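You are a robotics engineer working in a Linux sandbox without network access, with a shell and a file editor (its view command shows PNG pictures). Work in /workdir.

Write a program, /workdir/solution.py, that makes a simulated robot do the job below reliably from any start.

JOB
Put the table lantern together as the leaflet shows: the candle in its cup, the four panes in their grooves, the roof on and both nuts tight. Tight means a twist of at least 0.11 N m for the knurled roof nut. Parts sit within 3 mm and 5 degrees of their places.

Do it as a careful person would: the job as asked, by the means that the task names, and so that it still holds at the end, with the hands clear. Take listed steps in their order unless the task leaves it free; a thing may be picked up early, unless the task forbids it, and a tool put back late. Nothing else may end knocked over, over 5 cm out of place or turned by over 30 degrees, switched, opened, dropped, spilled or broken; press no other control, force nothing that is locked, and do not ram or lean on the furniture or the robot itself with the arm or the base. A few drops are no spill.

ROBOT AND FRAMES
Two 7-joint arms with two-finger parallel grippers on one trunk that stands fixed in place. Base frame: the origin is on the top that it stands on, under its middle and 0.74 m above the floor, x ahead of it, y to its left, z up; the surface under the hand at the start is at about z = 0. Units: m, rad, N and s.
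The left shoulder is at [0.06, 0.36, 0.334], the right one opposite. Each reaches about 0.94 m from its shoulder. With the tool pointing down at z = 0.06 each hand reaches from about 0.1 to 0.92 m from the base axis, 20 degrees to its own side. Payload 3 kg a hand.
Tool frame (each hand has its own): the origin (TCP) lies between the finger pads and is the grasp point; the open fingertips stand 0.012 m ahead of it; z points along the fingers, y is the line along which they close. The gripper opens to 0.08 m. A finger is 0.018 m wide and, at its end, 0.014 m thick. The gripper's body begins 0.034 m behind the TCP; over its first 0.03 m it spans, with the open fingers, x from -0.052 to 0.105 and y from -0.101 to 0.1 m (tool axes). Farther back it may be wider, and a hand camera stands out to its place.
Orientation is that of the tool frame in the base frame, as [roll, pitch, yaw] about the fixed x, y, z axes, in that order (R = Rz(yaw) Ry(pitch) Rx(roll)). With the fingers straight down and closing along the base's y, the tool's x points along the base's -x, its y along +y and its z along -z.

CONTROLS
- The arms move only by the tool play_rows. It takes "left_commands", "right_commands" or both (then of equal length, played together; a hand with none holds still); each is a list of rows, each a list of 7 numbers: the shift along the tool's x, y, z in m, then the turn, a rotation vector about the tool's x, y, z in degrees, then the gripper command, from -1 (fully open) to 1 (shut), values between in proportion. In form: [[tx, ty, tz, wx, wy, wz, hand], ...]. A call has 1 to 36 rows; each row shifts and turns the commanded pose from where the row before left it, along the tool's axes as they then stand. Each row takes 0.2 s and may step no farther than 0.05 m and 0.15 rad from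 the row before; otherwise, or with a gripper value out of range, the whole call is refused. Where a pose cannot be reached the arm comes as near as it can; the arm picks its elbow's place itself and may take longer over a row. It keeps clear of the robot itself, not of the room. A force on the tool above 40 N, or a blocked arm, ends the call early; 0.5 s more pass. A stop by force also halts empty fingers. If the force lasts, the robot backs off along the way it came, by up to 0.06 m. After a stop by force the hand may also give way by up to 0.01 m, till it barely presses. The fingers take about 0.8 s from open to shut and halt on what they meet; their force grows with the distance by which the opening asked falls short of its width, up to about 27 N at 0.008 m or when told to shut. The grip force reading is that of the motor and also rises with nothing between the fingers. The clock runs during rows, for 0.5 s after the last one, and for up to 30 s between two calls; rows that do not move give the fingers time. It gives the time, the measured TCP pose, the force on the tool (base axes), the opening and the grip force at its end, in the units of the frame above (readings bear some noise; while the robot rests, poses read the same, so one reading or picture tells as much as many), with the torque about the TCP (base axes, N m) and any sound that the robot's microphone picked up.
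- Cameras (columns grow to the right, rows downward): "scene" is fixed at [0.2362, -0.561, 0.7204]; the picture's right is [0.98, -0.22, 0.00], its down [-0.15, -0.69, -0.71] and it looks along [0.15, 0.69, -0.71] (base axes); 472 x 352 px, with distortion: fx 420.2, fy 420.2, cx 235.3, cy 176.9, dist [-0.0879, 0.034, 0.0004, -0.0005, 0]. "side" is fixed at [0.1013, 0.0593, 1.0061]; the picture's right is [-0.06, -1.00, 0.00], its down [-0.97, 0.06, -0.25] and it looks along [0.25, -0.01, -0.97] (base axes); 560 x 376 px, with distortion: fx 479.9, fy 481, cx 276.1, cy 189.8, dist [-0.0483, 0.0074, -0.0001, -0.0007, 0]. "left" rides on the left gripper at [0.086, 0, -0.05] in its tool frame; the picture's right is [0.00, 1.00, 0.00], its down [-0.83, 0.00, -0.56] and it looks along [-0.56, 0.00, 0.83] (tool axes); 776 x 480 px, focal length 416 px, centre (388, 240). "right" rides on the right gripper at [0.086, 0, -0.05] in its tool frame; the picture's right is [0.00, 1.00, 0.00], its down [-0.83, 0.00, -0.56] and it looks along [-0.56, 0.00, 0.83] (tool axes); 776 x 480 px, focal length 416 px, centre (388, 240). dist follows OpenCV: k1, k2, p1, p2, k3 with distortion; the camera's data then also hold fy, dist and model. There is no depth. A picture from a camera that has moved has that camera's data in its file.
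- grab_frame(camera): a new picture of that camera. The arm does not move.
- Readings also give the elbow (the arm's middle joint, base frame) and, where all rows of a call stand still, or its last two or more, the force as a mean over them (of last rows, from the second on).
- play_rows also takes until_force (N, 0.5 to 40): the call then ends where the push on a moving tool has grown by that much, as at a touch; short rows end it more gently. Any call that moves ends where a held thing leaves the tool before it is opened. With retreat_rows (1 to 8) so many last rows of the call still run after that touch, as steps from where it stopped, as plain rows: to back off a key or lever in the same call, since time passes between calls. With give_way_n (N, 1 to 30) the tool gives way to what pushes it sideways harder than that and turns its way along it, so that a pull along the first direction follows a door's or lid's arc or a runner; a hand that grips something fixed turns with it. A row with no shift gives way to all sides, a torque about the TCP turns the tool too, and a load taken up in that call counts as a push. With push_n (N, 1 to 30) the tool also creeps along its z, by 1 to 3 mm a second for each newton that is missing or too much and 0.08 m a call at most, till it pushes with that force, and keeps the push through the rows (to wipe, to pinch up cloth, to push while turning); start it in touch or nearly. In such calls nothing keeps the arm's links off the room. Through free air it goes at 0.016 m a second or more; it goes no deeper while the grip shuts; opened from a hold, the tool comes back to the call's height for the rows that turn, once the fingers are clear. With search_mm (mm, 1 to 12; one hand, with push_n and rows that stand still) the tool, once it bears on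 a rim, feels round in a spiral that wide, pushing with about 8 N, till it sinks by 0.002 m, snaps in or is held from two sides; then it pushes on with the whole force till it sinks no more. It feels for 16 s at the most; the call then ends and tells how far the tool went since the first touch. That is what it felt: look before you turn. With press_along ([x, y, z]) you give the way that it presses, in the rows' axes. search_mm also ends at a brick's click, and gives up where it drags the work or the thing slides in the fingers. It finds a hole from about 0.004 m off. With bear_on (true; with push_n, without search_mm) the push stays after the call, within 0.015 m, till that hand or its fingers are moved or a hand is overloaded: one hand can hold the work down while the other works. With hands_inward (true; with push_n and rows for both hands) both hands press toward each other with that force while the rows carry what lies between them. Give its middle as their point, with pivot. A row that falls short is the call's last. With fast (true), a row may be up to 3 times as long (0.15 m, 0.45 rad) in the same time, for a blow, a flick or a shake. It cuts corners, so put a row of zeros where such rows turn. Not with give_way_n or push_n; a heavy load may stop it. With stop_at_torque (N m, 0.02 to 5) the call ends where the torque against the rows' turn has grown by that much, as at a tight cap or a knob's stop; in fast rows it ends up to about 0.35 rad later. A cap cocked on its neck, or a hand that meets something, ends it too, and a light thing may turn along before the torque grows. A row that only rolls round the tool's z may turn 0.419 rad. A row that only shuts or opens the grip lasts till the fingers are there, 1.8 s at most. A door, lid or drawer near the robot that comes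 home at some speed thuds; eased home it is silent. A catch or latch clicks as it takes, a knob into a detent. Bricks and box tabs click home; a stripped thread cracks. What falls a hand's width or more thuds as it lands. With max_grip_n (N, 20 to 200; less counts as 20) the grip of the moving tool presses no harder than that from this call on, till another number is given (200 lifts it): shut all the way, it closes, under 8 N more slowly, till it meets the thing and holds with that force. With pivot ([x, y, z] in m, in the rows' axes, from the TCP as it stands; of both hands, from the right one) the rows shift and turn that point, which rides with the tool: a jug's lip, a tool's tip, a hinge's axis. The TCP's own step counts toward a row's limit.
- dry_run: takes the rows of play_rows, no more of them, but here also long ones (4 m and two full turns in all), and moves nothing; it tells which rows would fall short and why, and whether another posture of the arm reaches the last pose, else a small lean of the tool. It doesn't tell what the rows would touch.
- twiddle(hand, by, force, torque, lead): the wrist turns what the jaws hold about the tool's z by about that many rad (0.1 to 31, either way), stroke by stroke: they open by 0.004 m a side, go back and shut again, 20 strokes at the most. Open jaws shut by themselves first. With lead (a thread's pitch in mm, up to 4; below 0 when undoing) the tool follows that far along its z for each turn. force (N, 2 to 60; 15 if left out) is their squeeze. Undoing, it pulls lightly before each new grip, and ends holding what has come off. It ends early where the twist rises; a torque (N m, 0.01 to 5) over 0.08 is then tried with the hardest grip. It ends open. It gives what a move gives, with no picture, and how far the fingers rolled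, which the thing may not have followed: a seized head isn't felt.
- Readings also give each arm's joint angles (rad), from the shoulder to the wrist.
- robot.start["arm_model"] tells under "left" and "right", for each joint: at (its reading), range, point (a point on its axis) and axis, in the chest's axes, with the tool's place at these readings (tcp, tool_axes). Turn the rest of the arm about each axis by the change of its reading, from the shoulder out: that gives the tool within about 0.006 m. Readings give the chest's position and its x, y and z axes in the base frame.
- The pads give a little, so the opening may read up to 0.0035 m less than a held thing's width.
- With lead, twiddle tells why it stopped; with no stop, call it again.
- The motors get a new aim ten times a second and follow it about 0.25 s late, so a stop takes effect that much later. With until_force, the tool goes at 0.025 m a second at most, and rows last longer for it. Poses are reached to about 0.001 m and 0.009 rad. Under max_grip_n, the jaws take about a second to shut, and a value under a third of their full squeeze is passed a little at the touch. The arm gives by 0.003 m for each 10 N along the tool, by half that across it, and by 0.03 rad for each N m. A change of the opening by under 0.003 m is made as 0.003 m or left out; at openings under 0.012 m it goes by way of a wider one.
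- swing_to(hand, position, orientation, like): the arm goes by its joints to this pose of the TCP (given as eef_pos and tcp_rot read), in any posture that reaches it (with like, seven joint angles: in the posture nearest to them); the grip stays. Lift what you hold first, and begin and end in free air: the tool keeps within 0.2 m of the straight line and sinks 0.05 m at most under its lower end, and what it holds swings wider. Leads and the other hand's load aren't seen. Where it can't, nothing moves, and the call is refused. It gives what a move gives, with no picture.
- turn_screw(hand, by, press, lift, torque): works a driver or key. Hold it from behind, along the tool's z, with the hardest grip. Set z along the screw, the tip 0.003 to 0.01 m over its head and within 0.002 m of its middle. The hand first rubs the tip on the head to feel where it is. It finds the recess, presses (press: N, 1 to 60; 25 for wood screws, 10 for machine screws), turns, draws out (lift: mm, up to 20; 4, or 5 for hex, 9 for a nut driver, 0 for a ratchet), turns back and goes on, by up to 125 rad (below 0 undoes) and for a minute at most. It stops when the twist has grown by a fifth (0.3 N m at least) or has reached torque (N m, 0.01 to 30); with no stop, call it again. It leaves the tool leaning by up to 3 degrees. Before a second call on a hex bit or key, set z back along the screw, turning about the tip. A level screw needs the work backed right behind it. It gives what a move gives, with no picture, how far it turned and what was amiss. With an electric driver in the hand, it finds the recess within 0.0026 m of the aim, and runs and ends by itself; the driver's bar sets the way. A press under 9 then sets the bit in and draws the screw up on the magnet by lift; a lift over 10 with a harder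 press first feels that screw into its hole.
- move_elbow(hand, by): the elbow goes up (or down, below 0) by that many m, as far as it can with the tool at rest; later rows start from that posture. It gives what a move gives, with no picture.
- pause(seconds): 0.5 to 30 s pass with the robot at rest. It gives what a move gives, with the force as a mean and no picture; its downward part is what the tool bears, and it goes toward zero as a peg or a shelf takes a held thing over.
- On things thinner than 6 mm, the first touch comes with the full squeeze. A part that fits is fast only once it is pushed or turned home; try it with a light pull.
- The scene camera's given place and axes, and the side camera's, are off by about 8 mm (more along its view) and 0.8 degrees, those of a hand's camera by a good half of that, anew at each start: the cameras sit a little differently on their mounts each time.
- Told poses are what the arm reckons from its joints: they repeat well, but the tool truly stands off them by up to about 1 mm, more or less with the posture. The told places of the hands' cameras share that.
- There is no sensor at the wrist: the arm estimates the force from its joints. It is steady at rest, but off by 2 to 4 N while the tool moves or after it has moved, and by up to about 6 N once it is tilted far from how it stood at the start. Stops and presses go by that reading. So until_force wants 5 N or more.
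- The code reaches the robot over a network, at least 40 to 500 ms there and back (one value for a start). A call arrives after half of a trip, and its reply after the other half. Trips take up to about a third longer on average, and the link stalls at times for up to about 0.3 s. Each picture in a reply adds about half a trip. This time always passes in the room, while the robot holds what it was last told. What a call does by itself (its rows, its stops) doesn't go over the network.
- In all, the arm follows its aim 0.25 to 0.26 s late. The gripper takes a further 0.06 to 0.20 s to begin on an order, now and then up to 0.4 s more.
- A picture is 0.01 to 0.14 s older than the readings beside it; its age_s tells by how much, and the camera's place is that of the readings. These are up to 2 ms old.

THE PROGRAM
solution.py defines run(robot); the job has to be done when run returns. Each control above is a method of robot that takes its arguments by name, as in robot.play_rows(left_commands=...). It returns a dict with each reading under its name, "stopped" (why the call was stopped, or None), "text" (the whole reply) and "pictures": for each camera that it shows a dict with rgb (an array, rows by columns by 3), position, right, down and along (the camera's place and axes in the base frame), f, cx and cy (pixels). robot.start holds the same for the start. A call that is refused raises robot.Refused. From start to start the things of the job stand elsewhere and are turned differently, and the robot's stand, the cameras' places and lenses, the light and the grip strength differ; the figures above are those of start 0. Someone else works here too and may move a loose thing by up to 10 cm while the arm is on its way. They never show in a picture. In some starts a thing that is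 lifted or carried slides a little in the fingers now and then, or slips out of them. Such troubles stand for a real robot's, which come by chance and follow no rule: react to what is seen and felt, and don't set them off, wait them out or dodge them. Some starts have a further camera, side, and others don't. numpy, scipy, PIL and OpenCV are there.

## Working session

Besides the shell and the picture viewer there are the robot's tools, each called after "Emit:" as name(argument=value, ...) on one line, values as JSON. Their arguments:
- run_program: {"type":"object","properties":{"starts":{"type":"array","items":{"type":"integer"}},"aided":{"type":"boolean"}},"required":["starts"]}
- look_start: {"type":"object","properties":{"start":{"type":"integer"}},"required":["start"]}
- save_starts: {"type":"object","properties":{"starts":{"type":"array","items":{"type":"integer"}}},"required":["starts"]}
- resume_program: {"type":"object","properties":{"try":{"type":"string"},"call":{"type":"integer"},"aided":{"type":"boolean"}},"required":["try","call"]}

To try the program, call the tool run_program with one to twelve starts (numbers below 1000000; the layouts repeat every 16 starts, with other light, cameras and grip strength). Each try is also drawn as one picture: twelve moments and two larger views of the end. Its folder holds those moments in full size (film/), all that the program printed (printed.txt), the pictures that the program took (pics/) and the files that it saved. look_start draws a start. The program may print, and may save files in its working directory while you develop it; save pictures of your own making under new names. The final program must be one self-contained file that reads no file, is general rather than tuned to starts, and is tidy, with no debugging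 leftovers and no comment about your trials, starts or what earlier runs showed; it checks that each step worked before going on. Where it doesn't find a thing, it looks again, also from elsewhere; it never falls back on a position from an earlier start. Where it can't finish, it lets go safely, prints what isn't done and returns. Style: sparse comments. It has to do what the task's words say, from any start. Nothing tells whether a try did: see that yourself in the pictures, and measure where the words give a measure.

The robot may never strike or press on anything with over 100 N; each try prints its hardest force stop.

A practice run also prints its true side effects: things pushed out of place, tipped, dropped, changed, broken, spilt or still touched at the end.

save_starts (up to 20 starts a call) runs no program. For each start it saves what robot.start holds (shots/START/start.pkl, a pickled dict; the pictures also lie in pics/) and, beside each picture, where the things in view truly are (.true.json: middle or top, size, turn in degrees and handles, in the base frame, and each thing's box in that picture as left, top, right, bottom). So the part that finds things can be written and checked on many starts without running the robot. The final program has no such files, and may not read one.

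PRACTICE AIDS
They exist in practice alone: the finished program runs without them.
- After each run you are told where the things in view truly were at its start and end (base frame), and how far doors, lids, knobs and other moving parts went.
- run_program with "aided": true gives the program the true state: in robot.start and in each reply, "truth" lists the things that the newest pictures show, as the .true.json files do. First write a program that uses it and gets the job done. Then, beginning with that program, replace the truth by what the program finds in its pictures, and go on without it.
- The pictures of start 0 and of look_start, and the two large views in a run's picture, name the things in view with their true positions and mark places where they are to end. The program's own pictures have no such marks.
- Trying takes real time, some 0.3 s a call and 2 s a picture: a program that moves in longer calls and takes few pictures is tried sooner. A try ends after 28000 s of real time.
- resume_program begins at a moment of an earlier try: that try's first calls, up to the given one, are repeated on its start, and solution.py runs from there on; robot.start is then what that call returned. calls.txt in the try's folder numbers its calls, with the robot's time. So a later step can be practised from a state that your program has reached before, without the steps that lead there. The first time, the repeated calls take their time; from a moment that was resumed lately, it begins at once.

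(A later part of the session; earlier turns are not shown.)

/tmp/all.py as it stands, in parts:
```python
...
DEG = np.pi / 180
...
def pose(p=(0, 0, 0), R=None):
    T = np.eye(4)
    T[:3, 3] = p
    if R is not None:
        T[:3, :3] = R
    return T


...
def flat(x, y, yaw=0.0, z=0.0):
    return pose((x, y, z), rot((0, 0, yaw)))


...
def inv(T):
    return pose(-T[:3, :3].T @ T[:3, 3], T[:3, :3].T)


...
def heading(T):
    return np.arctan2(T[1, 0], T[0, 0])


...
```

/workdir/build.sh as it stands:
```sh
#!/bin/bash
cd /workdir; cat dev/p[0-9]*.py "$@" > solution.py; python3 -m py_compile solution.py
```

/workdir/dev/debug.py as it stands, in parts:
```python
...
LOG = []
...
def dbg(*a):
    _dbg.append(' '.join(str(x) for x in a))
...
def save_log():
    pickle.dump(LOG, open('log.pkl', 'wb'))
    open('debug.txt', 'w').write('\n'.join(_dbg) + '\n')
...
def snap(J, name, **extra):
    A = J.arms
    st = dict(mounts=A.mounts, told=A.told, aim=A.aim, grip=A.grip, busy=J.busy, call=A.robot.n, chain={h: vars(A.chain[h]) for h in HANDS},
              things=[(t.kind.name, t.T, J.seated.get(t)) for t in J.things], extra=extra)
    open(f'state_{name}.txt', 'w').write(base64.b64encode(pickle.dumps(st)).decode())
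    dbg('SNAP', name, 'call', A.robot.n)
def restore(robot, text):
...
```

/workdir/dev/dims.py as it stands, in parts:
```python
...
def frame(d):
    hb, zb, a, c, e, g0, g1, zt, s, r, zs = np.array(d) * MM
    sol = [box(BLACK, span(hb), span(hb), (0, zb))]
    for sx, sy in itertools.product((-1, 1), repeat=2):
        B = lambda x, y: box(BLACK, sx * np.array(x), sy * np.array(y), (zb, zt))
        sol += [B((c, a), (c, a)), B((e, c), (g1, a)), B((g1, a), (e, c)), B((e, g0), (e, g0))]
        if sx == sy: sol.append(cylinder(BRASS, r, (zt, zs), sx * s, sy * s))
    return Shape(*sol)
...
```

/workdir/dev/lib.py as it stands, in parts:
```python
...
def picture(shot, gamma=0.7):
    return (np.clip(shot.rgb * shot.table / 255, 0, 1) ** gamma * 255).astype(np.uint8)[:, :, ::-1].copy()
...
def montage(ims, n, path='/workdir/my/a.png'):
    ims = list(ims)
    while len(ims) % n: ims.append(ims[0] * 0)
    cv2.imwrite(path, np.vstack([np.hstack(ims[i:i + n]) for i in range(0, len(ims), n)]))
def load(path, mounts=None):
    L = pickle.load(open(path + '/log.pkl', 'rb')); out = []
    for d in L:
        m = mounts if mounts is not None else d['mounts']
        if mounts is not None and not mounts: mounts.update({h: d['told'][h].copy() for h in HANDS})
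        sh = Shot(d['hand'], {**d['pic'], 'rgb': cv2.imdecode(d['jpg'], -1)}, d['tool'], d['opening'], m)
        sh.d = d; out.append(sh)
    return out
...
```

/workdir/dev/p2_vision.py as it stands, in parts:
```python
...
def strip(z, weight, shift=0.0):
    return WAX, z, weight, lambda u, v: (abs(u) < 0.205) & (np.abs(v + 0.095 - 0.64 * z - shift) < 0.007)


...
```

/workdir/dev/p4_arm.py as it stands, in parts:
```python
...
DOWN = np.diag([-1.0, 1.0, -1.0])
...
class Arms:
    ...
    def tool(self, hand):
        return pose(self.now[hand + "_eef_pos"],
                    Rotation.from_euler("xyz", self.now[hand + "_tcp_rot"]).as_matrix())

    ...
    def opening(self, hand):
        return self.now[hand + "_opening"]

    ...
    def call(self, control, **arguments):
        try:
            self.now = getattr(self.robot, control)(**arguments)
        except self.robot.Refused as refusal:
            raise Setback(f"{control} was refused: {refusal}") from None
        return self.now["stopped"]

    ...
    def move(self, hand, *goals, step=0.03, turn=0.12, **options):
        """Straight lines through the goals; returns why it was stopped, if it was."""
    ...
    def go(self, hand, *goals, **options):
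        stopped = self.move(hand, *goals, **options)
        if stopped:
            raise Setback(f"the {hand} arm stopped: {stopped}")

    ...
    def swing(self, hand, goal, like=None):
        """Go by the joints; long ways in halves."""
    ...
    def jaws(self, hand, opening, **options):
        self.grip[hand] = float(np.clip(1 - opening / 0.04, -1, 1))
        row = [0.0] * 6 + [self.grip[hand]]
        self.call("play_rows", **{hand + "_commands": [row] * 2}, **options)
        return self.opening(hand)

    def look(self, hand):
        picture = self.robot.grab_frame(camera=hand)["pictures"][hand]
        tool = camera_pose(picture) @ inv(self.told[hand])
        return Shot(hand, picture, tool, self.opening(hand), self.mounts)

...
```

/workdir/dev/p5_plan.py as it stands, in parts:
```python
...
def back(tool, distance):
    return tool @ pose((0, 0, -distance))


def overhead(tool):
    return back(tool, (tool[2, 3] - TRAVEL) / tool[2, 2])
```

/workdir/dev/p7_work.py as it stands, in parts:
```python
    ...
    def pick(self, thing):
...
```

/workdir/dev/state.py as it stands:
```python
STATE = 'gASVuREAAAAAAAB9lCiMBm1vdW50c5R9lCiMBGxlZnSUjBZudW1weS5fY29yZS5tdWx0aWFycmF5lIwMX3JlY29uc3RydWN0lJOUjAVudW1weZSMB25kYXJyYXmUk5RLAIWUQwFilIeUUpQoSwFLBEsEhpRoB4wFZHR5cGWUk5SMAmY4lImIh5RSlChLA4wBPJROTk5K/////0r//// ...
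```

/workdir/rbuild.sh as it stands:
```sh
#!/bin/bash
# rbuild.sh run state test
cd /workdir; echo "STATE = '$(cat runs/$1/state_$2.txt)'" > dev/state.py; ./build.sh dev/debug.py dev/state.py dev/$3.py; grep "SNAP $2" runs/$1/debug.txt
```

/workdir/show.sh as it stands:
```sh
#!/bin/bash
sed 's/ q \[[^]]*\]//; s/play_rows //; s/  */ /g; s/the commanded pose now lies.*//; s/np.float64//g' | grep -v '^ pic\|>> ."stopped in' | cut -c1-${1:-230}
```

```bash
cd /workdir && R=$(ls -d runs/* | tail -1); echo $R; cat $R/debug.txt | ./show.sh;  grep "pic " $R/debug.txt | awk '{printf "%s:%s ",$2,$6}' | sed 's#<module>/run/##g'; cd dev; python3 - <<EOF
from lib import *
S=load('../runs/012_start0'); N=load('../$R')
montage([picture(s) for s in (S[2],S[7],N[1],N[3],N[5],N[6])],2)
EOF
```

```text
runs/013_start0
plan nut 38 [((2.51), 'right', 90, 45), ((2.54), 'right', 90, -135), ((2.6), 'right', -105, 45)]
 [65 108.7] swing_to right p [211.6 107.9 319.7] r [-9.44 9.73 89.82] F [ 0.4 -1.3 0.6] M [0.17, -0.11, 0.16] open 0.0416 0.1 
 [66 109.9] right p [212.1 107.8 319.7] r [-9.35 9.64 89.83] F [ 0.2 -1.1 0.6] M [0.1, -0.1, 0.13] open 0.0357 0.1 
refit nut [211.19 108.68 0. ] 0.0 moved [-0.7 0.69 -0. ] 1.0
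 [68 113.2] right p [211.1 108.8 64.8] r [ 0.03 0.12 90.1 ] F [-1.4 -5.1 0.5] M [0.48, -0.14, 0.2] open 0.0357 0.0 
refit nut [211.6 108.37 -0. ] 0.0 moved [ 0.41 -0.31 -0. ] 0.99
 [70 114.4] right p [211.7 107.9 55.4] r [-0.02 0.16 90.22] F [ 1. -1.7 -0.1] M [0.16, 0.0, 0.12] open 0.0357 0.0 
 [71 116.9] right {'until_force': 10} p [211.9 108.2 16. ] r [-0.02 0.16 90.22] F [ 1.8 -1.9 -0.2] M [0.11, 0.08, 0.43] open 0.0357 0.0 
 [73 118.4] right p [211.9 108.3 16.2] r [-0.02 0.16 90.22] F [ 1.8 -1.7 0. ] M [0.12, 0.09, 0.42] open 0.0186 27.5 
 [75 120.2] right p [211.6 107.9 45.3] r [-0.02 0.16 90.22] F [-0.5 -1.5 -1.7] M [0.21, -0.16, 0.12] open 0.0186 26.8 
 [76 122.8] right p [211.3 107.8 320.7] r [-0.02 0.16 90.22] F [ 1.1 -0.7 -2.2] M [-0.06, 0.01, 0.22] open 0.0186 26.4 
 [78 126.0] swing_to right p [403.6 -81.4 320. ] r [ 0.23 0.2 140.29] F [-1.1 -1.3 0. ] M [0.05, -0.07, 0.23] open 0.0184 26.8 
 [80 128.0] right p [403.9 -81.3 175.2] r [ 0.23 0.2 140.29] F [-1.2 -2.3 0.1] M [0.12, -0.25, 0.38] open 0.0184 27.0 
 [82 129.4] pause right {'seconds': 0.5} p [403.6 -81.4 175. ] r [ 0.23 0.2 140.29] F [-0.8 -2.1 -0.1] M [0.1, -0.17, 0.37] open 0.0184 26.7 
SNAP nut call 82
0:pick 1:pick 2:pick 3:pick 4:pick 5:_run_code/<module>/run 6:_run_code/<module>/run 
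```

View /workdir/my/a.png

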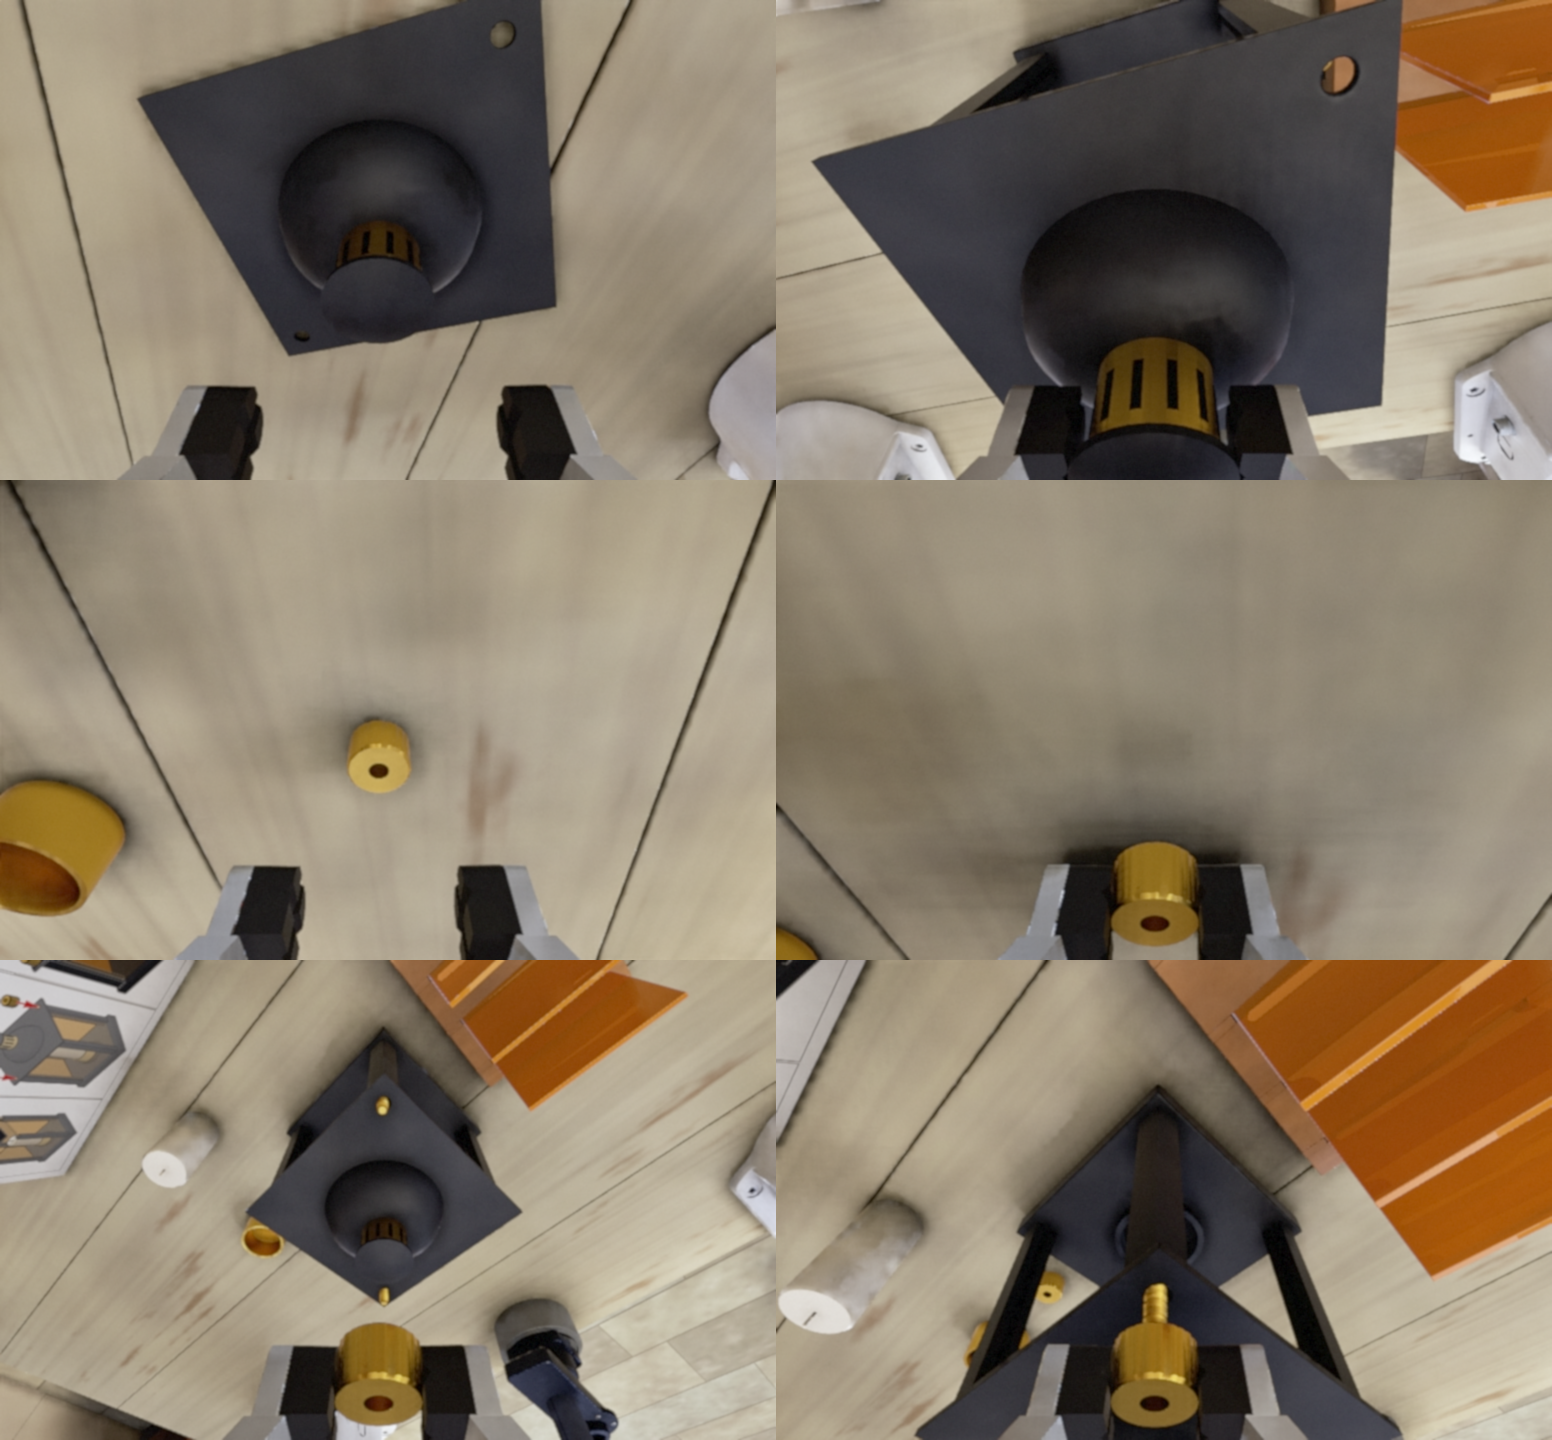

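```bash
cd /workdir/dev && cat > t7.py <<'EOF'
def run(robot):
    J, X = restore(robot, STATE); A = J.arms
    hand, held, seat = X['hand'], X['held'], X['seat']
    try:
        G = J.frame.T @ seat @ inv(held)
        spin = lambda T, a: T @ flat(0, 0, a * DEG)
        A.go(hand, spin(back(G, 0.014), -45))
        A.move(hand, spin(back(G, 0.002), -45), step=0.001, until_force=6)
        A.look(hand)
        A.call('pause', seconds=0.5)
        for k in range(14):
            T = A.aim[hand]
            st = A.move(hand, spin(T, 90), turn=0.13, push_n=4, stop_at_torque=0.1)
            T = A.tool(hand); A.aim[hand] = T
            sh = A.look(hand)
            dbg([(t['centre'], t['yaw'], t['tilt']) for t in LOG[-1]['truth'] if ('nut' in t['name'] and t['centre'][2] > 0.1) or 'frame' in t['name']])
            if st: break
            A.jaws(hand, 0.028)
            G[2, 3] = T[2, 3]
            A.go(hand, spin(G, -45), turn=0.4)
            A.jaws(hand, 0)
    except Setback as e:
        dbg(e); print(e)
    finally:
        save_log()
EOF
cd ..; ./rbuild.sh 013_start0 nut t7
```

```text
SNAP nut call 82
```

Emit:
resume_program(try="013_start0", call=82, aided=true)

```text
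start 0: the program ran to its end; ended at 145 s after 11 calls; force stops 0; side effects: glazed frame is still touched; picture: runs/014_start0/film.png
truly, at the start (base frame, m): candle cup middle [0.334, 0.145, 0.013], turned -138.0 degrees; lantern candle middle [0.454, 0.104, 0.039], turned 139.0 degrees; amber pane middle [0.341, -0.192, 0.065], turned -88.0 degrees; amber pane middle [0.38, -0.19, 0.065], turned -88.0 degrees; amber pane middle [0.42, -0.188, 0.065], turned -88.0 degrees; amber pane middle [0.464, -0.186, 0.065], turned -88.0 degrees; lantern roof middle [0.329, 0.342, 0.029], turned -148.0 degrees; knurled roof nut middle [0.212, 0.108, 0.007], turned -120.0 degrees; knurled roof nut middle [0.351, 0.067, 0.007], turned 14.0 degrees; pane rack middle [0.402, -0.189, 0.013], turned -88.0 degrees; leaflet middle [0.631, 0.049, 0.133], turned -84.0 degrees; ashtray middle [0.687, 0.502, 0.018], turned -85.0 degrees; lantern frame middle [0.345, -0.032, 0.076], turned -85.0 degrees
truly, at the end (base frame, m): candle cup middle [0.334, 0.145, 0.013], turned -138.0 degrees; lantern candle middle [0.454, 0.104, 0.039], turned 139.0 degrees; amber pane middle [0.341, -0.192, 0.065], turned -88.0 degrees; amber pane middle [0.38, -0.19, 0.065], turned -88.0 degrees; amber pane middle [0.42, -0.188, 0.065], turned -88.0 degrees; amber pane middle [0.464, -0.186, 0.065], turned -88.0 degrees; lantern roof middle [0.344, -0.033, 0.167], turned -85.0 degrees; knurled roof nut middle [0.212, 0.108, 0.007], turned -126.0 degrees; knurled roof nut middle [0.351, 0.067, 0.007], turned 14.0 degrees; lantern frame middle [0.345, -0.032, 0.076], turned -85.0 degrees; pane rack middle [0.402, -0.189, 0.013], turned -88.0 degrees; leaflet middle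 [0.631, 0.049, 0.133], turned -84.0 degrees
```

```bash
cd /workdir && R=$(ls -d runs/* | tail -1); echo $R; cat $R/debug.txt | ./show.sh 330 | grep -v "open 0.02[6-9]"
```

```text
runs/014_start0
 [83 131.4] right p [404.1 -80.6 171.2] r [ -0.28 0.3 -174.5 ] F [ 0.9 -1.4 0.6] M [-0.05, -0.03, 0.37] open 0.0 21.6 
 [84 134.2] right {'until_force': 6} p [403.8 -81.2 164.7] r [ -0.27 0.13 -174.67] F [ 0.6 -0.8 1.4] M [0.0, -0.05, 0.46] open 0.0 21.4 stopped in row 10 (right hand): the force on the tool changed by as much as was asked; 
 [86 135.6] pause right {'seconds': 0.5} p [403.9 -81.2 164.7] r [ -0.28 0.3 -174.67] F [ 0.5 -0.8 1.2] M [0.01, -0.05, 0.46] open 0.0 21.0 
 [87 138.9] right {'push_n': 4, 'stop_at_torque': 0.1} p [403.6 -81.5 164.7] r [-0.07 -0.08 95.2 ] F [-0.6 -0.8 3.2] M [0.04, -0.04, 0.17] open 0.0 21.3 
[([0.345, -0.032, 0.076], -85.0, 0)]
 [91 143.6] right p [404.2 -80.5 163.6] r [ -0.01 0.14 -174.38] F [-0.5 -4.3 -1.2] M [0.22, -0.33, 0.23] open 0.0053 26.9 
 [92 145.1] right {'push_n': 4, 'stop_at_torque': 0.1} p [403.6 -80.8 162.9] r [ -0.18 -0.12 170.49] F [ 0.1 -2.9 0.9] M [0.24, -0.06, 0.3] open 0.0053 27.1 stopped in row 3 (right hand): the torque grew by the amount asked; the commanded pose is now the measured one
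 >> ['stopped in row 3 (right hand): the torque grew by the amount asked; the commanded pose is now the measured one']
[([0.345, -0.032, 0.076], -85.0, 0)]
```

```bash
cd /workdir && ls runs/014_start0 runs/014_start0/film runs/014_start0/pics | head -50; sed -n 60,90p runs/014_start0/calls.txt | tr '\n' ';'; echo; sed -n 60,90p runs/013_start0/calls.txt | tr '\n' ';'
```

```text
runs/014_start0:
calls.txt
debug.txt
film
film.png
log.pkl
pics
printed.txt
solution.py

runs/014_start0/film:
00_105s.png
01_113s.png
02_113s.png
03_120s.png
04_120s.png
05_128s.png
06_128s.png
07_136s.png
08_136s.png
09_144s.png
10_144s.png
11_145s.png

runs/014_start0/pics:
108_right.json
108_right.png
112_right.json
112_right.png
118_right.json
118_right.png
60 100.2 s grab_frame;61 102.1 s play_rows;62 103.3 s play_rows;63 104.8 s play_rows;64 105.0 s grab_frame;65 108.7 s swing_to;66 109.9 s play_rows;67 110.1 s grab_frame;68 113.2 s play_rows;69 113.3 s grab_frame;70 114.4 s play_rows;71 116.9 s play_rows;72 117.0 s grab_frame;73 118.4 s play_rows;74 118.6 s grab_frame;75 120.1 s play_rows;76 122.7 s play_rows;77 122.9 s grab_frame;78 125.8 s swing_to;79 126.0 s grab_frame;80 127.9 s play_rows;81 128.0 s grab_frame;82 129.3 s pause;83 131.4 s play_rows;84 134.2 s play_rows;85 134.3 s grab_frame;86 135.6 s pause;87 138.9 s play_rows;88 139.1 s grab_frame;89 140.7 s play_rows;90 142.2 s play_rows;
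60 100.2 s grab_frame;61 102.1 s play_rows;62 103.3 s play_rows;63 104.8 s play_rows;64 105.0 s grab_frame;65 108.7 s swing_to;66 109.9 s play_rows;67 110.1 s grab_frame;68 113.2 s play_rows;69 113.3 s grab_frame;70 114.4 s play_rows;71 116.9 s play_rows;72 117.0 s grab_frame;73 118.4 s play_rows;74 118.6 s grab_frame;75 120.2 s play_rows;76 122.8 s play_rows;77 123.0 s grab_frame;78 126.0 s swing_to;79 126.1 s grab_frame;80 128.0 s play_rows;81 128.2 s grab_frame;82 129.4 s pause;
```

View /workdir/runs/014_start0/film.png

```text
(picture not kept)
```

```bash
cd /workdir && ls runs/014_start0/pics/*.png runs/013_start0/pics/*.png | tr '\n' ' '; python3 - <<'EOF'
import cv2,glob,numpy as np
rows=[]
for r in ('013','014'):
    f=sorted(glob.glob(f'runs/{r}_start0/pics/*.png'))[:3]
    rows.append(np.hstack([cv2.resize(cv2.imread(x)[280:480,260:510],None,fx=2,fy=2) for x in f]))
cv2.imwrite('my/a.png',(255*(np.vstack(rows)/255)**0.7).astype(np.uint8))
EOF
cat runs/014_start0/pics/118_right.json | head -c 600
```

```text
runs/013_start0/pics/082_right.png runs/013_start0/pics/086_right.png runs/013_start0/pics/088_right.png runs/013_start0/pics/092_right.png runs/013_start0/pics/094_right.png runs/013_start0/pics/098_right.png runs/013_start0/pics/100_right.png runs/013_start0/pics/102_right.png runs/014_start0/pics/108_right.png runs/014_start0/pics/112_right.png runs/014_start0/pics/118_right.png {"position": [0.4884, -0.0951, 0.2136], "right": [-0.1654, -0.9862, -0.0006], "down": [-0.8163, 0.1366, 0.5612], "along": [-0.5534, 0.0934, -0.8277], "f": 415.7, "cx": 388.0, "cy": 240.0, "age_s": 0.025}
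```

```bash
cd /workdir/dev && python3 - <<'EOF'
s=open('t7.py').read()
s=s.replace('''    hand, held, seat = X['hand'], X['held'], X['seat']
    try:
''','''    try:
        th = [t for t in J.things if t.kind.name == 'nut'][0]
        hand, held, seat = J.pick(th)
        J.arms.swing(hand, overhead(J.frame.T @ seat @ inv(held)))
        snap(J, 'nut', hand=hand, held=held, seat=seat)
''')
open('t7.py','w').write(s)
EOF
cd ..; ./rbuild.sh 012_start0 roof t7
```

```text
SNAP roof call 64
```

Emit:
resume_program(try="012_start0", call=64, aided=true)

```text
start 0: the program ran to its end; ended at 134 s after 20 calls; force stops 0; side effects: glazed nut0 is still touched; picture: runs/015_start0/film.png
truly, at the start (base frame, m): candle cup middle [0.334, 0.145, 0.013], turned -138.0 degrees; lantern candle middle [0.454, 0.104, 0.039], turned 139.0 degrees; amber pane middle [0.341, -0.192, 0.065], turned -88.0 degrees; amber pane middle [0.38, -0.19, 0.065], turned -88.0 degrees; amber pane middle [0.42, -0.188, 0.065], turned -88.0 degrees; amber pane middle [0.464, -0.186, 0.065], turned -88.0 degrees; lantern roof middle [0.329, 0.342, 0.029], turned -148.0 degrees; knurled roof nut middle [0.212, 0.108, 0.007], turned -120.0 degrees; knurled roof nut middle [0.351, 0.067, 0.007], turned 14.0 degrees; pane rack middle [0.402, -0.189, 0.013], turned -88.0 degrees; leaflet middle [0.631, 0.049, 0.133], turned -84.0 degrees; ashtray middle [0.687, 0.502, 0.018], turned -85.0 degrees; lantern frame middle [0.345, -0.032, 0.076], turned -85.0 degrees
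truly, at the end (base frame, m): candle cup middle [0.334, 0.145, 0.013], turned -138.0 degrees; lantern candle middle [0.454, 0.104, 0.039], turned 139.0 degrees; amber pane middle [0.341, -0.192, 0.065], turned -88.0 degrees; amber pane middle [0.38, -0.19, 0.065], turned -88.0 degrees; amber pane middle [0.42, -0.188, 0.065], turned -88.0 degrees; amber pane middle [0.464, -0.186, 0.065], turned -88.0 degrees; lantern roof middle [0.344, -0.033, 0.167], turned -85.0 degrees; knurled roof nut middle [0.403, -0.081, 0.154], turned -33.0 degrees; knurled roof nut middle [0.351, 0.067, 0.007], turned 14.0 degrees; lantern frame middle [0.345, -0.033, 0.076], turned -85.0 degrees; pane rack middle [0.402, -0.189, 0.013], turned -88.0 degrees; leaflet middle [0.631, 0.049, 0.133], turned -84.0 degrees
```

```bash
cd /workdir && R=$(ls -d runs/* | tail -1); echo $R; cat $R/debug.txt | ./show.sh 330 | grep -v "open 0.02[6-9]" | tail -n +9
```

```text
runs/015_start0
 [73 118.5] right p [211.9 108.3 15.9] r [ 0.03 0.12 89.87] F [ 1.9 -2.3 0.1] M [0.18, 0.06, 0.41] open 0.0186 26.7 
 [75 120.2] right p [211.9 107.9 45.7] r [ 0.03 0.12 89.87] F [-0.9 -1.6 -2. ] M [0.24, -0.24, 0.13] open 0.0186 27.2 
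 [76 122.9] right p [211.5 107.5 321.5] r [ 0.03 0.12 89.87] F [ 1.2 -0.5 -2.8] M [-0.02, 0.02, 0.22] open 0.0186 27.3 
 [78 126.0] swing_to right p [403.9 -81.1 320.3] r [ -0.3 -0.18 140.12] F [-0.8 -1.3 -0.6] M [0.06, -0.09, 0.17] open 0.0186 27.8 
SNAP nut call 78
 [79 128.2] right p [403.4 -81.3 171.1] r [ 0.26 0.15 -174.73] F [ 0. -2.4 -0.6] M [0.17, -0.1, 0.4] open 0.0186 26.9 
 [80 130.9] right {'until_force': 6} p [403.2 -80.7 163.2] r [ 0.18 -0.03 -174.73] F [-0.8 -1.6 -1.3] M [0.07, -0.21, 0.34] open 0.0184 26.9 stopped in row 10 (right hand): the force on the tool changed by as much as was asked; 
 [82 132.5] pause right {'seconds': 0.5} p [403.2 -80.7 163.2] r [ 0.18 -0.03 -174.73] F [-0.7 -1.5 -1.3] M [0.07, -0.21, 0.33] open 0.0184 26.8 
 [83 133.5] right {'push_n': 4, 'stop_at_torque': 0.1} p [403.2 -80.7 163.2] r [ 0.18 0.14 -178.51] F [-1.3 -1.9 0.4] M [0.11, -0.24, 0.43] open 0.0184 26.8 stopped in row 2 (right hand): the torque grew by the amount asked; the commanded pose is now the measured one
 >> ['stopped in row 2 (right hand): the torque grew by the amount asked; the commanded pose is now the measured one']
[([0.403, -0.081, 0.154], -33.0, 0), ([0.345, -0.033, 0.076], -85.0, 0)]
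```

```bash
cd /workdir/dev && cat > t7.py <<'EOF'
def run(robot):
    J, X = restore(robot, STATE); A = J.arms
    hand, held, seat = X['hand'], X['held'], X['seat']
    A.robot.n = 82
    try:
        G = J.frame.T @ seat @ inv(held)
        spin = lambda T, a: T @ flat(0, 0, a * DEG)
        A.aim[hand] = A.tool(hand)
        for k in range(16):
            T = A.aim[hand]
            st = A.move(hand, spin(T, 90), turn=0.13, push_n=4, stop_at_torque=0.4)
            T = A.tool(hand); A.aim[hand] = T
            sh = A.look(hand)
            dbg([(t['centre'], t['yaw'], t['tilt']) for t in LOG[-1]['truth'] if ('nut' in t['name'] and t['centre'][2] > 0.1) or 'frame' in t['name']])
            if st: break
            A.jaws(hand, 0.028)
            G[2, 3] = T[2, 3]
            A.go(hand, spin(G, -45), turn=0.4)
            A.jaws(hand, 0)
    except Setback as e:
        dbg(e); print(e)
    finally:
        save_log()
EOF
cd ..; ./rbuild.sh 015_start0 nut t7
```

```text
SNAP nut call 78
```

Emit:
resume_program(try="015_start0", call=82, aided=true)

```text
start 0: the program ran to its end; ended at 170 s after 22 calls; force stops 0; side effects: glazed nut0 is still touched; picture: runs/016_start0/film.png
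truly, at the start (base frame, m): candle cup middle [0.334, 0.145, 0.013], turned -138.0 degrees; lantern candle middle [0.454, 0.104, 0.039], turned 139.0 degrees; amber pane middle [0.341, -0.192, 0.065], turned -88.0 degrees; amber pane middle [0.38, -0.19, 0.065], turned -88.0 degrees; amber pane middle [0.42, -0.188, 0.065], turned -88.0 degrees; amber pane middle [0.464, -0.186, 0.065], turned -88.0 degrees; lantern roof middle [0.329, 0.342, 0.029], turned -148.0 degrees; knurled roof nut middle [0.212, 0.108, 0.007], turned -120.0 degrees; knurled roof nut middle [0.351, 0.067, 0.007], turned 14.0 degrees; pane rack middle [0.402, -0.189, 0.013], turned -88.0 degrees; leaflet middle [0.631, 0.049, 0.133], turned -84.0 degrees; ashtray middle [0.687, 0.502, 0.018], turned -85.0 degrees; lantern frame middle [0.345, -0.032, 0.076], turned -85.0 degrees
truly, at the end (base frame, m): candle cup middle [0.334, 0.145, 0.013], turned -138.0 degrees; lantern candle middle [0.454, 0.104, 0.039], turned 139.0 degrees; amber pane middle [0.341, -0.192, 0.065], turned -88.0 degrees; amber pane middle [0.38, -0.19, 0.065], turned -88.0 degrees; amber pane middle [0.42, -0.188, 0.065], turned -88.0 degrees; amber pane middle [0.464, -0.186, 0.065], turned -88.0 degrees; lantern roof middle [0.345, -0.033, 0.167], turned -85.0 degrees; knurled roof nut middle [0.404, -0.081, 0.153], turned -103.0 degrees; knurled roof nut middle [0.351, 0.067, 0.007], turned 14.0 degrees; lantern frame middle [0.345, -0.032, 0.076], turned -85.0 degrees; pane rack middle [0.402, -0.189, 0.013], turned -88.0 degrees; leaflet middle [0.631, 0.049, 0.133], turned -84.0 degrees
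```

```bash
cd /workdir && R=$(ls -d runs/* | tail -1); echo $R; cat $R/debug.txt | ./show.sh 330 | grep -v "open 0.02[6-9]" | sed "s/{'push_n.*}//"
```

```text
runs/016_start0
 [83 135.7] right  p [403.3 -81.1 162.7] r [ 0.03 0.03 95.37] F [-0.7 -1.6 3.6] M [0.1, -0.01, 0.37] open 0.0184 26.8 
[([0.403, -0.081, 0.154], -119.0, 0), ([0.345, -0.033, 0.076], -85.0, 0)]
 [87 140.3] right p [403.8 -80.6 161.5] r [ -0.01 0.14 -174.21] F [ 0.3 0.8 -0.8] M [0.06, -0.02, 0.22] open 0.0192 27.1 
 [88 143.5] right  p [403.2 -81.3 161.2] r [-0.03 -0.03 95.6 ] F [-2.8 -7.1 3.2] M [0.41, -0.18, 0.18] open 0.0192 26.9 
[([0.403, -0.081, 0.154], 151.0, 0), ([0.345, -0.033, 0.076], -85.0, 0)]
 [92 148.4] right p [404.3 -80.6 160.2] r [ 0. -0.04 -174.39] F [ 1.7 -2.9 0.4] M [-0.08, 0.07, 0.3] open 0.0186 26.4 
 [93 151.7] right  p [403.4 -81.8 159.5] r [ 0.07 0.08 95.32] F [-4.2 -5.1 3.5] M [-0.05, -0.08, 0.17] open 0.0186 27.0 
[([0.403, -0.081, 0.153], 60.0, 0), ([0.345, -0.033, 0.076], -85.0, 0)]
 [97 156.5] right p [404.9 -80.7 158.5] r [ 0.01 -0.14 -174.38] F [ 0. -5.1 1.2] M [0.13, 0.0, 0.19] open 0.0194 26.8 
 [98 159.7] right  p [403.5 -82.2 158.3] r [ 0.07 0.08 95.49] F [-2.3 -7.3 4.3] M [0.15, 0.06, 0.25] open 0.0194 27.2 
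[([0.404, -0.081, 0.153], -31.0, 0), ([0.345, -0.033, 0.076], -85.0, 0)]
 [102 164.9] right p [404.9 -80.3 157.3] r [ 0.01 -0.14 -174.38] F [ 0.5 -3.6 0.9] M [0.01, -0.17, 0.02] open 0.0186 27.2 
 [103 169.7] right  p [404.4 -81.3 157.1] r [ -0.09 0.11 113.71] F [ 0.2 1.1 -1.6] M [-0.12, -0.05, 0.42] open 0.0186 26.9 stopped in row 11 (right hand): the torque grew by the amount asked; the commanded pose is now the measured one
 >> ['stopped in row 11 (right hand): the torque grew by the amount asked; the commanded pose is now the measured one']
[([0.404, -0.081, 0.153], -103.0, 0), ([0.345, -0.032, 0.076], -85.0, 0)]
```

```bash
cd /workdir/dev && cat > t7.py <<'EOF'
def run(robot):
    J, X = restore(robot, STATE); A = J.arms
    hand, held, seat = X['hand'], X['held'], X['seat']
    A.robot.n = 82
    try:
        G = J.frame.T @ seat @ inv(held)
        spin = lambda T, a: T @ flat(0, 0, a * DEG)
        A.aim[hand] = A.tool(hand)
        A.move(hand, spin(A.aim[hand], 45), turn=0.13, push_n=4)
        for k in range(5):
            A.call('twiddle', hand=hand, by=3 if k == 0 else 12, lead=1.0, torque=0.15)
            sh = A.look(hand)
            dbg([(t['centre'], t['yaw'], t['tilt']) for t in LOG[-1]['truth'] if ('nut' in t['name'] and t['centre'][2] > 0.1) or 'frame' in t['name']])
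    except Setback as e:
        dbg(e); print(e)
    finally:
        save_log()
EOF
cd ..; ./rbuild.sh 015_start0 nut t7
```

```text
SNAP nut call 78
```

Emit:
resume_program(try="015_start0", call=82, aided=true)

```text
start 0: the program ran to its end; ended at 246 s after 11 calls; force stops 1, the hardest at 40 N; side effects: glazed nut0 is still touched; picture: runs/017_start0/film.png
truly, at the start (base frame, m): candle cup middle [0.334, 0.145, 0.013], turned -138.0 degrees; lantern candle middle [0.454, 0.104, 0.039], turned 139.0 degrees; amber pane middle [0.341, -0.192, 0.065], turned -88.0 degrees; amber pane middle [0.38, -0.19, 0.065], turned -88.0 degrees; amber pane middle [0.42, -0.188, 0.065], turned -88.0 degrees; amber pane middle [0.464, -0.186, 0.065], turned -88.0 degrees; lantern roof middle [0.329, 0.342, 0.029], turned -148.0 degrees; knurled roof nut middle [0.212, 0.108, 0.007], turned -120.0 degrees; knurled roof nut middle [0.351, 0.067, 0.007], turned 14.0 degrees; pane rack middle [0.402, -0.189, 0.013], turned -88.0 degrees; leaflet middle [0.631, 0.049, 0.133], turned -84.0 degrees; ashtray middle [0.687, 0.502, 0.018], turned -85.0 degrees; lantern frame middle [0.345, -0.032, 0.076], turned -85.0 degrees
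truly, at the end (base frame, m): candle cup middle [0.334, 0.145, 0.013], turned -138.0 degrees; lantern candle middle [0.454, 0.104, 0.039], turned 139.0 degrees; amber pane middle [0.341, -0.192, 0.065], turned -88.0 degrees; amber pane middle [0.38, -0.19, 0.065], turned -88.0 degrees; amber pane middle [0.42, -0.188, 0.065], turned -88.0 degrees; amber pane middle [0.464, -0.186, 0.065], turned -88.0 degrees; lantern roof middle [0.345, -0.033, 0.167], turned -86.0 degrees; knurled roof nut middle [0.401, -0.084, 0.151], turned 99.0 degrees; knurled roof nut middle [0.351, 0.067, 0.007], turned 14.0 degrees; lantern frame middle [0.344, -0.033, 0.076], turned -86.0 degrees; pane rack middle [0.402, -0.189, 0.013], turned -88.0 degrees; leaflet middle [0.631, 0.049, 0.133], turned -84.0 degrees
```

```bash
cd /workdir && R=$(ls -d runs/* | tail -1); echo $R; cat $R/debug.txt | ./show.sh 600 
```

```text
runs/017_start0
 [83 134.5] right {'push_n': 4} p [403.4 -81. 162.9] r [ 0.01 0.04 140.47] F [-1.8 0.2 3.3] M [-0.11, -0.22, 0.47] open 0.0184 26.8 
 [84 142.7] twiddle right {'by': 3, 'lead': 1.0, 'torque': 0.15} p [403.1 -80.9 160.9] r [ -0.23 -0.06 -31.49] F [-0.2 -0.8 2. ] M [0.05, -0.1, 0.36] open 0.0296 0.1 
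 >> ['fingers rolled: 3.002', 'strokes: 2']
[([0.403, -0.081, 0.153], 114.0, 0), ([0.345, -0.033, 0.076], -85.0, 0)]
 [86 205.2] twiddle right {'by': 12, 'lead': 1.0, 'torque': 0.15} p [402.7 -81.6 159. ] r [ 0.5 -0.03 68.39] F [ 1.6 -0.8 -0.2] M [-0.08, 0.02, 0.16] open 0.0304 0.1 
 >> ['fingers rolled: 9.739', 'strokes: 8']
[([0.403, -0.082, 0.152], -88.0, 0), ([0.345, -0.033, 0.076], -85.0, 0)]
 [88 217.7] twiddle right {'by': 12, 'lead': 1.0, 'torque': 0.15} p [402.3 -81.9 159.8] r [ 0.75 0.12 64.78] F [ 1.4 -2.5 -0.8] M [0.19, -0.08, 0.18] open 0.0308 0.1 the twist at the wrist rose to the torque asked for
 >> ['fingers rolled: 0.035', 'strokes: 2', 'stopped: the twist at the wrist rose to the torque asked for']
[([0.402, -0.083, 0.152], -80.0, 0), ([0.344, -0.033, 0.076], -86.0, 0)]
 [90 229.6] twiddle right {'by': 12, 'lead': 1.0, 'torque': 0.15} p [402.3 -81.6 159.9] r [ 1.35 0.03 61.23] F [ 0. -0.8 0.2] M [0.06, -0.08, 0.25] open 0.0296 0.0 the twist at the wrist rose to the torque asked for
 >> ['fingers rolled: 0.035', 'strokes: 2', 'stopped: the twist at the wrist rose to the torque asked for']
[([0.402, -0.083, 0.152], -83.0, 0), ([0.344, -0.033, 0.076], -86.0, 0)]
 [92 245.6] twiddle right {'by': 12, 'lead': 1.0, 'torque': 0.15} p [401.2 -83.2 160.4] r [ 1.08 -0.19 62.78] F [-2.2 -7.3 2.7] M [0.18, -0.03, 0.19] open 0.0186 15.8 the force on the tool passed its limit at 40 N (the readings are from after the stop); the commanded pose is now the measured one
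 >> ['stops so far: 1, the hardest at 40 N', 'stopped: the force on the tool passed its limit at 40 N (the readings are from after the stop); the commanded pose is now the measured one', 'fingers rolled: 3.037', 'strokes: 3']
[([0.401, -0.084, 0.151], 99.0, 0), ([0.344, -0.033, 0.076], -86.0, 0)]
```

```bash
cd /workdir/dev && cat > t7.py <<'EOF'
def run(robot):
    J, X = restore(robot, STATE); A = J.arms
    hand, held, seat = X['hand'], X['held'], X['seat']
    A.robot.n = 82
    try:
        G = J.frame.T @ seat @ inv(held)
        spin = lambda T, a: T @ flat(0, 0, a * DEG)
        A.aim[hand] = A.tool(hand)
        G[2, 3] = 0.159
        for k in range(25):
            T = A.aim[hand]
            st = A.move(hand, spin(T, 90), turn=0.3, **({'push_n': 4} if k < 1 else {}))
            A.jaws(hand, 0.028)
            if k > 15 or k % 5 == 0:
                sh = A.look(hand)
                dbg(k, [(t['centre'], t['yaw'], t['tilt']) for t in LOG[-1]['truth'] if ('nut' in t['name'] and t['centre'][2] > 0.1) or 'frame' in t['name']])
            if st: break
            A.go(hand, spin(G, 45), spin(G, -45), turn=0.4)
            A.jaws(hand, 0)
    except Setback as e:
        dbg(e); print(e)
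    finally:
        save_log()
EOF
cd ..; ./rbuild.sh 015_start0 nut t7
```

```text
SNAP nut call 78
```

Emit:
resume_program(try="015_start0", call=82, aided=true)

```text
start 0: the program ran to its end; ended at 306 s after 113 calls; force stops 0; side effects: glazed nut0 is still touched; picture: runs/018_start0/film.png
truly, at the start (base frame, m): candle cup middle [0.334, 0.145, 0.013], turned -138.0 degrees; lantern candle middle [0.454, 0.104, 0.039], turned 139.0 degrees; amber pane middle [0.341, -0.192, 0.065], turned -88.0 degrees; amber pane middle [0.38, -0.19, 0.065], turned -88.0 degrees; amber pane middle [0.42, -0.188, 0.065], turned -88.0 degrees; amber pane middle [0.464, -0.186, 0.065], turned -88.0 degrees; lantern roof middle [0.329, 0.342, 0.029], turned -148.0 degrees; knurled roof nut middle [0.212, 0.108, 0.007], turned -120.0 degrees; knurled roof nut middle [0.351, 0.067, 0.007], turned 14.0 degrees; pane rack middle [0.402, -0.189, 0.013], turned -88.0 degrees; leaflet middle [0.631, 0.049, 0.133], turned -84.0 degrees; ashtray middle [0.687, 0.502, 0.018], turned -85.0 degrees; lantern frame middle [0.345, -0.032, 0.076], turned -85.0 degrees
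truly, at the end (base frame, m): candle cup middle [0.334, 0.145, 0.013], turned -138.0 degrees; lantern candle middle [0.454, 0.104, 0.039], turned 139.0 degrees; amber pane middle [0.341, -0.192, 0.065], turned -88.0 degrees; amber pane middle [0.38, -0.19, 0.065], turned -88.0 degrees; amber pane middle [0.42, -0.188, 0.065], turned -88.0 degrees; amber pane middle [0.464, -0.186, 0.065], turned -88.0 degrees; lantern roof middle [0.344, -0.033, 0.167], turned -85.0 degrees; knurled roof nut middle [0.404, -0.082, 0.148], turned -45.0 degrees; knurled roof nut middle [0.351, 0.067, 0.007], turned 14.0 degrees; lantern frame middle [0.345, -0.033, 0.076], turned -85.0 degrees; pane rack middle [0.402, -0.189, 0.013], turned -88.0 degrees; leaflet middle [0.631, 0.049, 0.133], turned -84.0 degrees
```

```bash
cd /workdir && R=$(ls -d runs/* | tail -1); echo $R; cat $R/debug.txt | ./show.sh 300 | python3 -c "
import sys,re
for l in sys.stdin:
    m=re.match(r' \[(\d+) .*? p \[(.*?)\] r \[(.*?)\] F \[(.*?)\] M \[(.*?)\] open (\S+) (\S+)(.*)',l)
    if not m: print('\n',l.strip(),end='\n'); continue
    r=float(m[3].split()[2]); 
    print(f'{m[1]}: {r:.0f} Mz {m[5].split()[2]} o{float(m[6])*1000:.1f}{m[8]}',end=' | ' )
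"
```

```text
runs/018_start0
83: 95 Mz 0.39 o18.4  | 84: 95 Mz 0.37 o28.5  | 
 0 [([0.403, -0.081, 0.154], -119.0, 0), ([0.345, -0.033, 0.076], -85.0, 0)]
86: -174 Mz 0.28 o28.5  | 87: -174 Mz 0.3 o19.4  | 88: 96 Mz 0.22 o19.4  | 89: 96 Mz 0.24 o28.3  | 90: -174 Mz 0.21 o28.3  | 91: -174 Mz 0.22 o18.6  | 92: 95 Mz 0.38 o18.6  | 93: 95 Mz 0.34 o28.7  | 94: -174 Mz 0.24 o28.7  | 95: -175 Mz 0.26 o19.4  | 96: 95 Mz 0.22 o19.4  | 97: 95 Mz 0.23 o28.3  | 98: -174 Mz 0.29 o28.3  | 99: -174 Mz 0.29 o18.6  | 100: 96 Mz 0.26 o18.6  | 101: 96 Mz 0.26 o28.7  | 102: -174 Mz 0.24 o28.7  | 103: -175 Mz 0.23 o19.4  | 104: 95 Mz 0.27 o19.4  | 105: 95 Mz 0.29 o28.3  | 
 5 [([0.403, -0.082, 0.153], 150.0, 0), ([0.345, -0.033, 0.076], -85.0, 0)]
107: -174 Mz 0.31 o28.3  | 108: -174 Mz 0.25 o18.6  | 109: 96 Mz 0.23 o18.6  | 110: 96 Mz 0.31 o28.7  | 111: -174 Mz 0.18 o28.7  | 112: -174 Mz 0.19 o19.4  | 113: 95 Mz 0.28 o19.4  | 114: 95 Mz 0.35 o28.3  | 115: -174 Mz 0.19 o28.3  | 116: -174 Mz 0.2 o18.6  | 117: 96 Mz 0.17 o18.6  | 118: 96 Mz 0.17 o28.7  | 119: -174 Mz 0.19 o28.7  | 120: -174 Mz 0.18 o19.4  | 121: 95 Mz 0.2 o19.4  | 122: 95 Mz 0.21 o28.3  | 123: -174 Mz 0.16 o28.3  | 124: -174 Mz 0.18 o18.6  | 125: 96 Mz 0.24 o18.6  | 126: 95 Mz 0.17 o28.7  | 
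 10 [([0.403, -0.082, 0.151], 59.0, 0), ([0.345, -0.033, 0.076], -85.0, 0)]
128: -174 Mz 0.1 o28.7  | 129: -174 Mz 0.12 o19.4  | 130: 95 Mz 0.18 o19.4  | 131: 95 Mz 0.19 o28.3  | 132: -174 Mz 0.28 o28.3  | 133: -174 Mz 0.28 o18.6  | 134: 96 Mz 0.22 o18.6  | 135: 96 Mz 0.07 o28.7  | 136: -174 Mz 0.32 o28.7  | 137: -174 Mz 0.33 o19.4  | 138: 95 Mz 0.29 o19.4  | 139: 96 Mz 0.32 o28.3  | 140: -174 Mz 0.2 o28.3  | 141: -174 Mz 0.2 o18.6  | 142: 95 Mz 0.11 o18.6  | 143: 95 Mz 0.15 o28.7  | 144: -174 Mz 0.11 o28.7  | 145: -174 Mz 0.1 o19.2  | 146: 95 Mz 0.27 o19.2  | 147: 95 Mz 0.28 o28.1  | 
 15 [([0.403, -0.082, 0.15], -32.0, 0), ([0.345, -0.033, 0.076], -85.0, 0)]
149: -174 Mz 0.32 o28.1  | 150: -174 Mz 0.3 o18.6  | 151: 96 Mz 0.28 o18.6  | 152: 96 Mz 0.25 o28.7  | 
 16 [([0.403, -0.082, 0.15], -122.0, 0), ([0.345, -0.033, 0.076], -85.0, 0)]
154: -174 Mz 0.14 o28.7  | 155: -175 Mz 0.16 o19.2  | 156: 95 Mz 0.24 o19.2  | 157: 96 Mz 0.24 o28.1  | 
 17 [([0.403, -0.082, 0.15], 148.0, 0), ([0.345, -0.033, 0.076], -85.0, 0)]
159: -174 Mz 0.19 o28.1  | 160: -174 Mz 0.18 o18.6  | 161: 95 Mz 0.13 o18.6  | 162: 95 Mz 0.15 o28.7  | 
 18 [([0.403, -0.082, 0.149], 58.0, 0), ([0.345, -0.033, 0.076], -85.0, 0)]
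164: -174 Mz 0.07 o28.7  | 165: -174 Mz 0.1 o19.2  | 166: 95 Mz 0.12 o19.2  | 167: 95 Mz 0.13 o28.1  | 
 19 [([0.403, -0.082, 0.149], -32.0, 0), ([0.345, -0.033, 0.076], -85.0, 0)]
169: -174 Mz 0.16 o28.1  | 170: -174 Mz 0.16 o18.6  | 171: 95 Mz 0.22 o18.6  | 172: 95 Mz 0.23 o28.7  | 
 20 [([0.403, -0.082, 0.149], -122.0, 0), ([0.345, -0.033, 0.076], -85.0, 0)]
174: -174 Mz 0.33 o28.7  | 175: -175 Mz 0.35 o19.2  | 176: 95 Mz 0.11 o19.2  | 177: 96 Mz 0.16 o28.1  | 
 21 [([0.404, -0.082, 0.149], 148.0, 0), ([0.345, -0.033, 0.076], -85.0, 0)]
179: -174 Mz 0.33 o28.1  | 180: -174 Mz 0.33 o18.4  | 181: 95 Mz 0.11 o18.4  | 182: 95 Mz 0.13 o28.5  | 
 22 [([0.404, -0.082, 0.148], 58.0, 0), ([0.345, -0.033, 0.076], -85.0, 0)]
184: -174 Mz 0.16 o28.5  | 185: -174 Mz 0.11 o19.2  | 186: 96 Mz 0.34 o19.2  | 187: 96 Mz 0.24 o28.1  | 
 23 [([0.404, -0.082, 0.148], -32.0, 0), ([0.345, -0.033, 0.076], -85.0, 0)]
189: -174 Mz 0.1 o28.1  | 190: -174 Mz 0.16 o18.4  | 191: 96 Mz 0.38 o18.6  | 192: 95 Mz 0.2 o28.7  | 
 24 [([0.404, -0.082, 0.148], -45.0, 0), ([0.345, -0.033, 0.076], -85.0, 0)]
194: -174 Mz 0.31 o28.7  | 195: -175 Mz 0.17 o19.2  | 
```

```bash
cd /workdir/dev && cat > t7.py <<'EOF'
def run(robot):
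    J, X = restore(robot, STATE); A = J.arms
    hand, held, seat = X['hand'], X['held'], X['seat']
    A.robot.n = 190
    out = []
    def note(tag):
        A.call('pause', seconds=0.5)
        out.append(f"{tag} {heading(A.tool(hand) @ pose(R=DOWN)) / DEG:.1f} M{A.now[hand + '_torque'][2]:.2f} o{A.opening(hand) * 1000:.1f}")
    def truth():
        A.look(hand); out.append(str([(t['centre'], t['yaw']) for t in LOG[-1]['truth'] if ('nut' in t['name'] and t['centre'][2] > 0.1) or 'frame' in t['name']]) + '\n')
    try:
        spin = lambda T, a: T @ flat(0, 0, a * DEG)
        A.aim[hand] = A.tool(hand)
        truth(); note('start')
        for k in range(16):
            A.move(hand, spin(A.aim[hand], 3)); note('+')
            if k % 4 == 3: truth()
        A.jaws(hand, 0.028); note('open'); truth()
        for k in range(3):
            A.jaws(hand, 0); note('shut'); A.move(hand, spin(A.aim[hand], 10), turn=0.04); note('+10'); A.jaws(hand, 0.028); note('open'); truth()
        A.jaws(hand, 0); note('shut')
        for k in range(12):
            A.move(hand, spin(A.aim[hand], -3)); note('-')
            if k % 4 == 3: truth()
    except Setback as e:
        dbg(e); print(e)
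    finally:
        save_log(); print(' | '.join(out))
EOF
cd ..; ./rbuild.sh 015_start0 nut t7
```

```text
SNAP nut call 78
```

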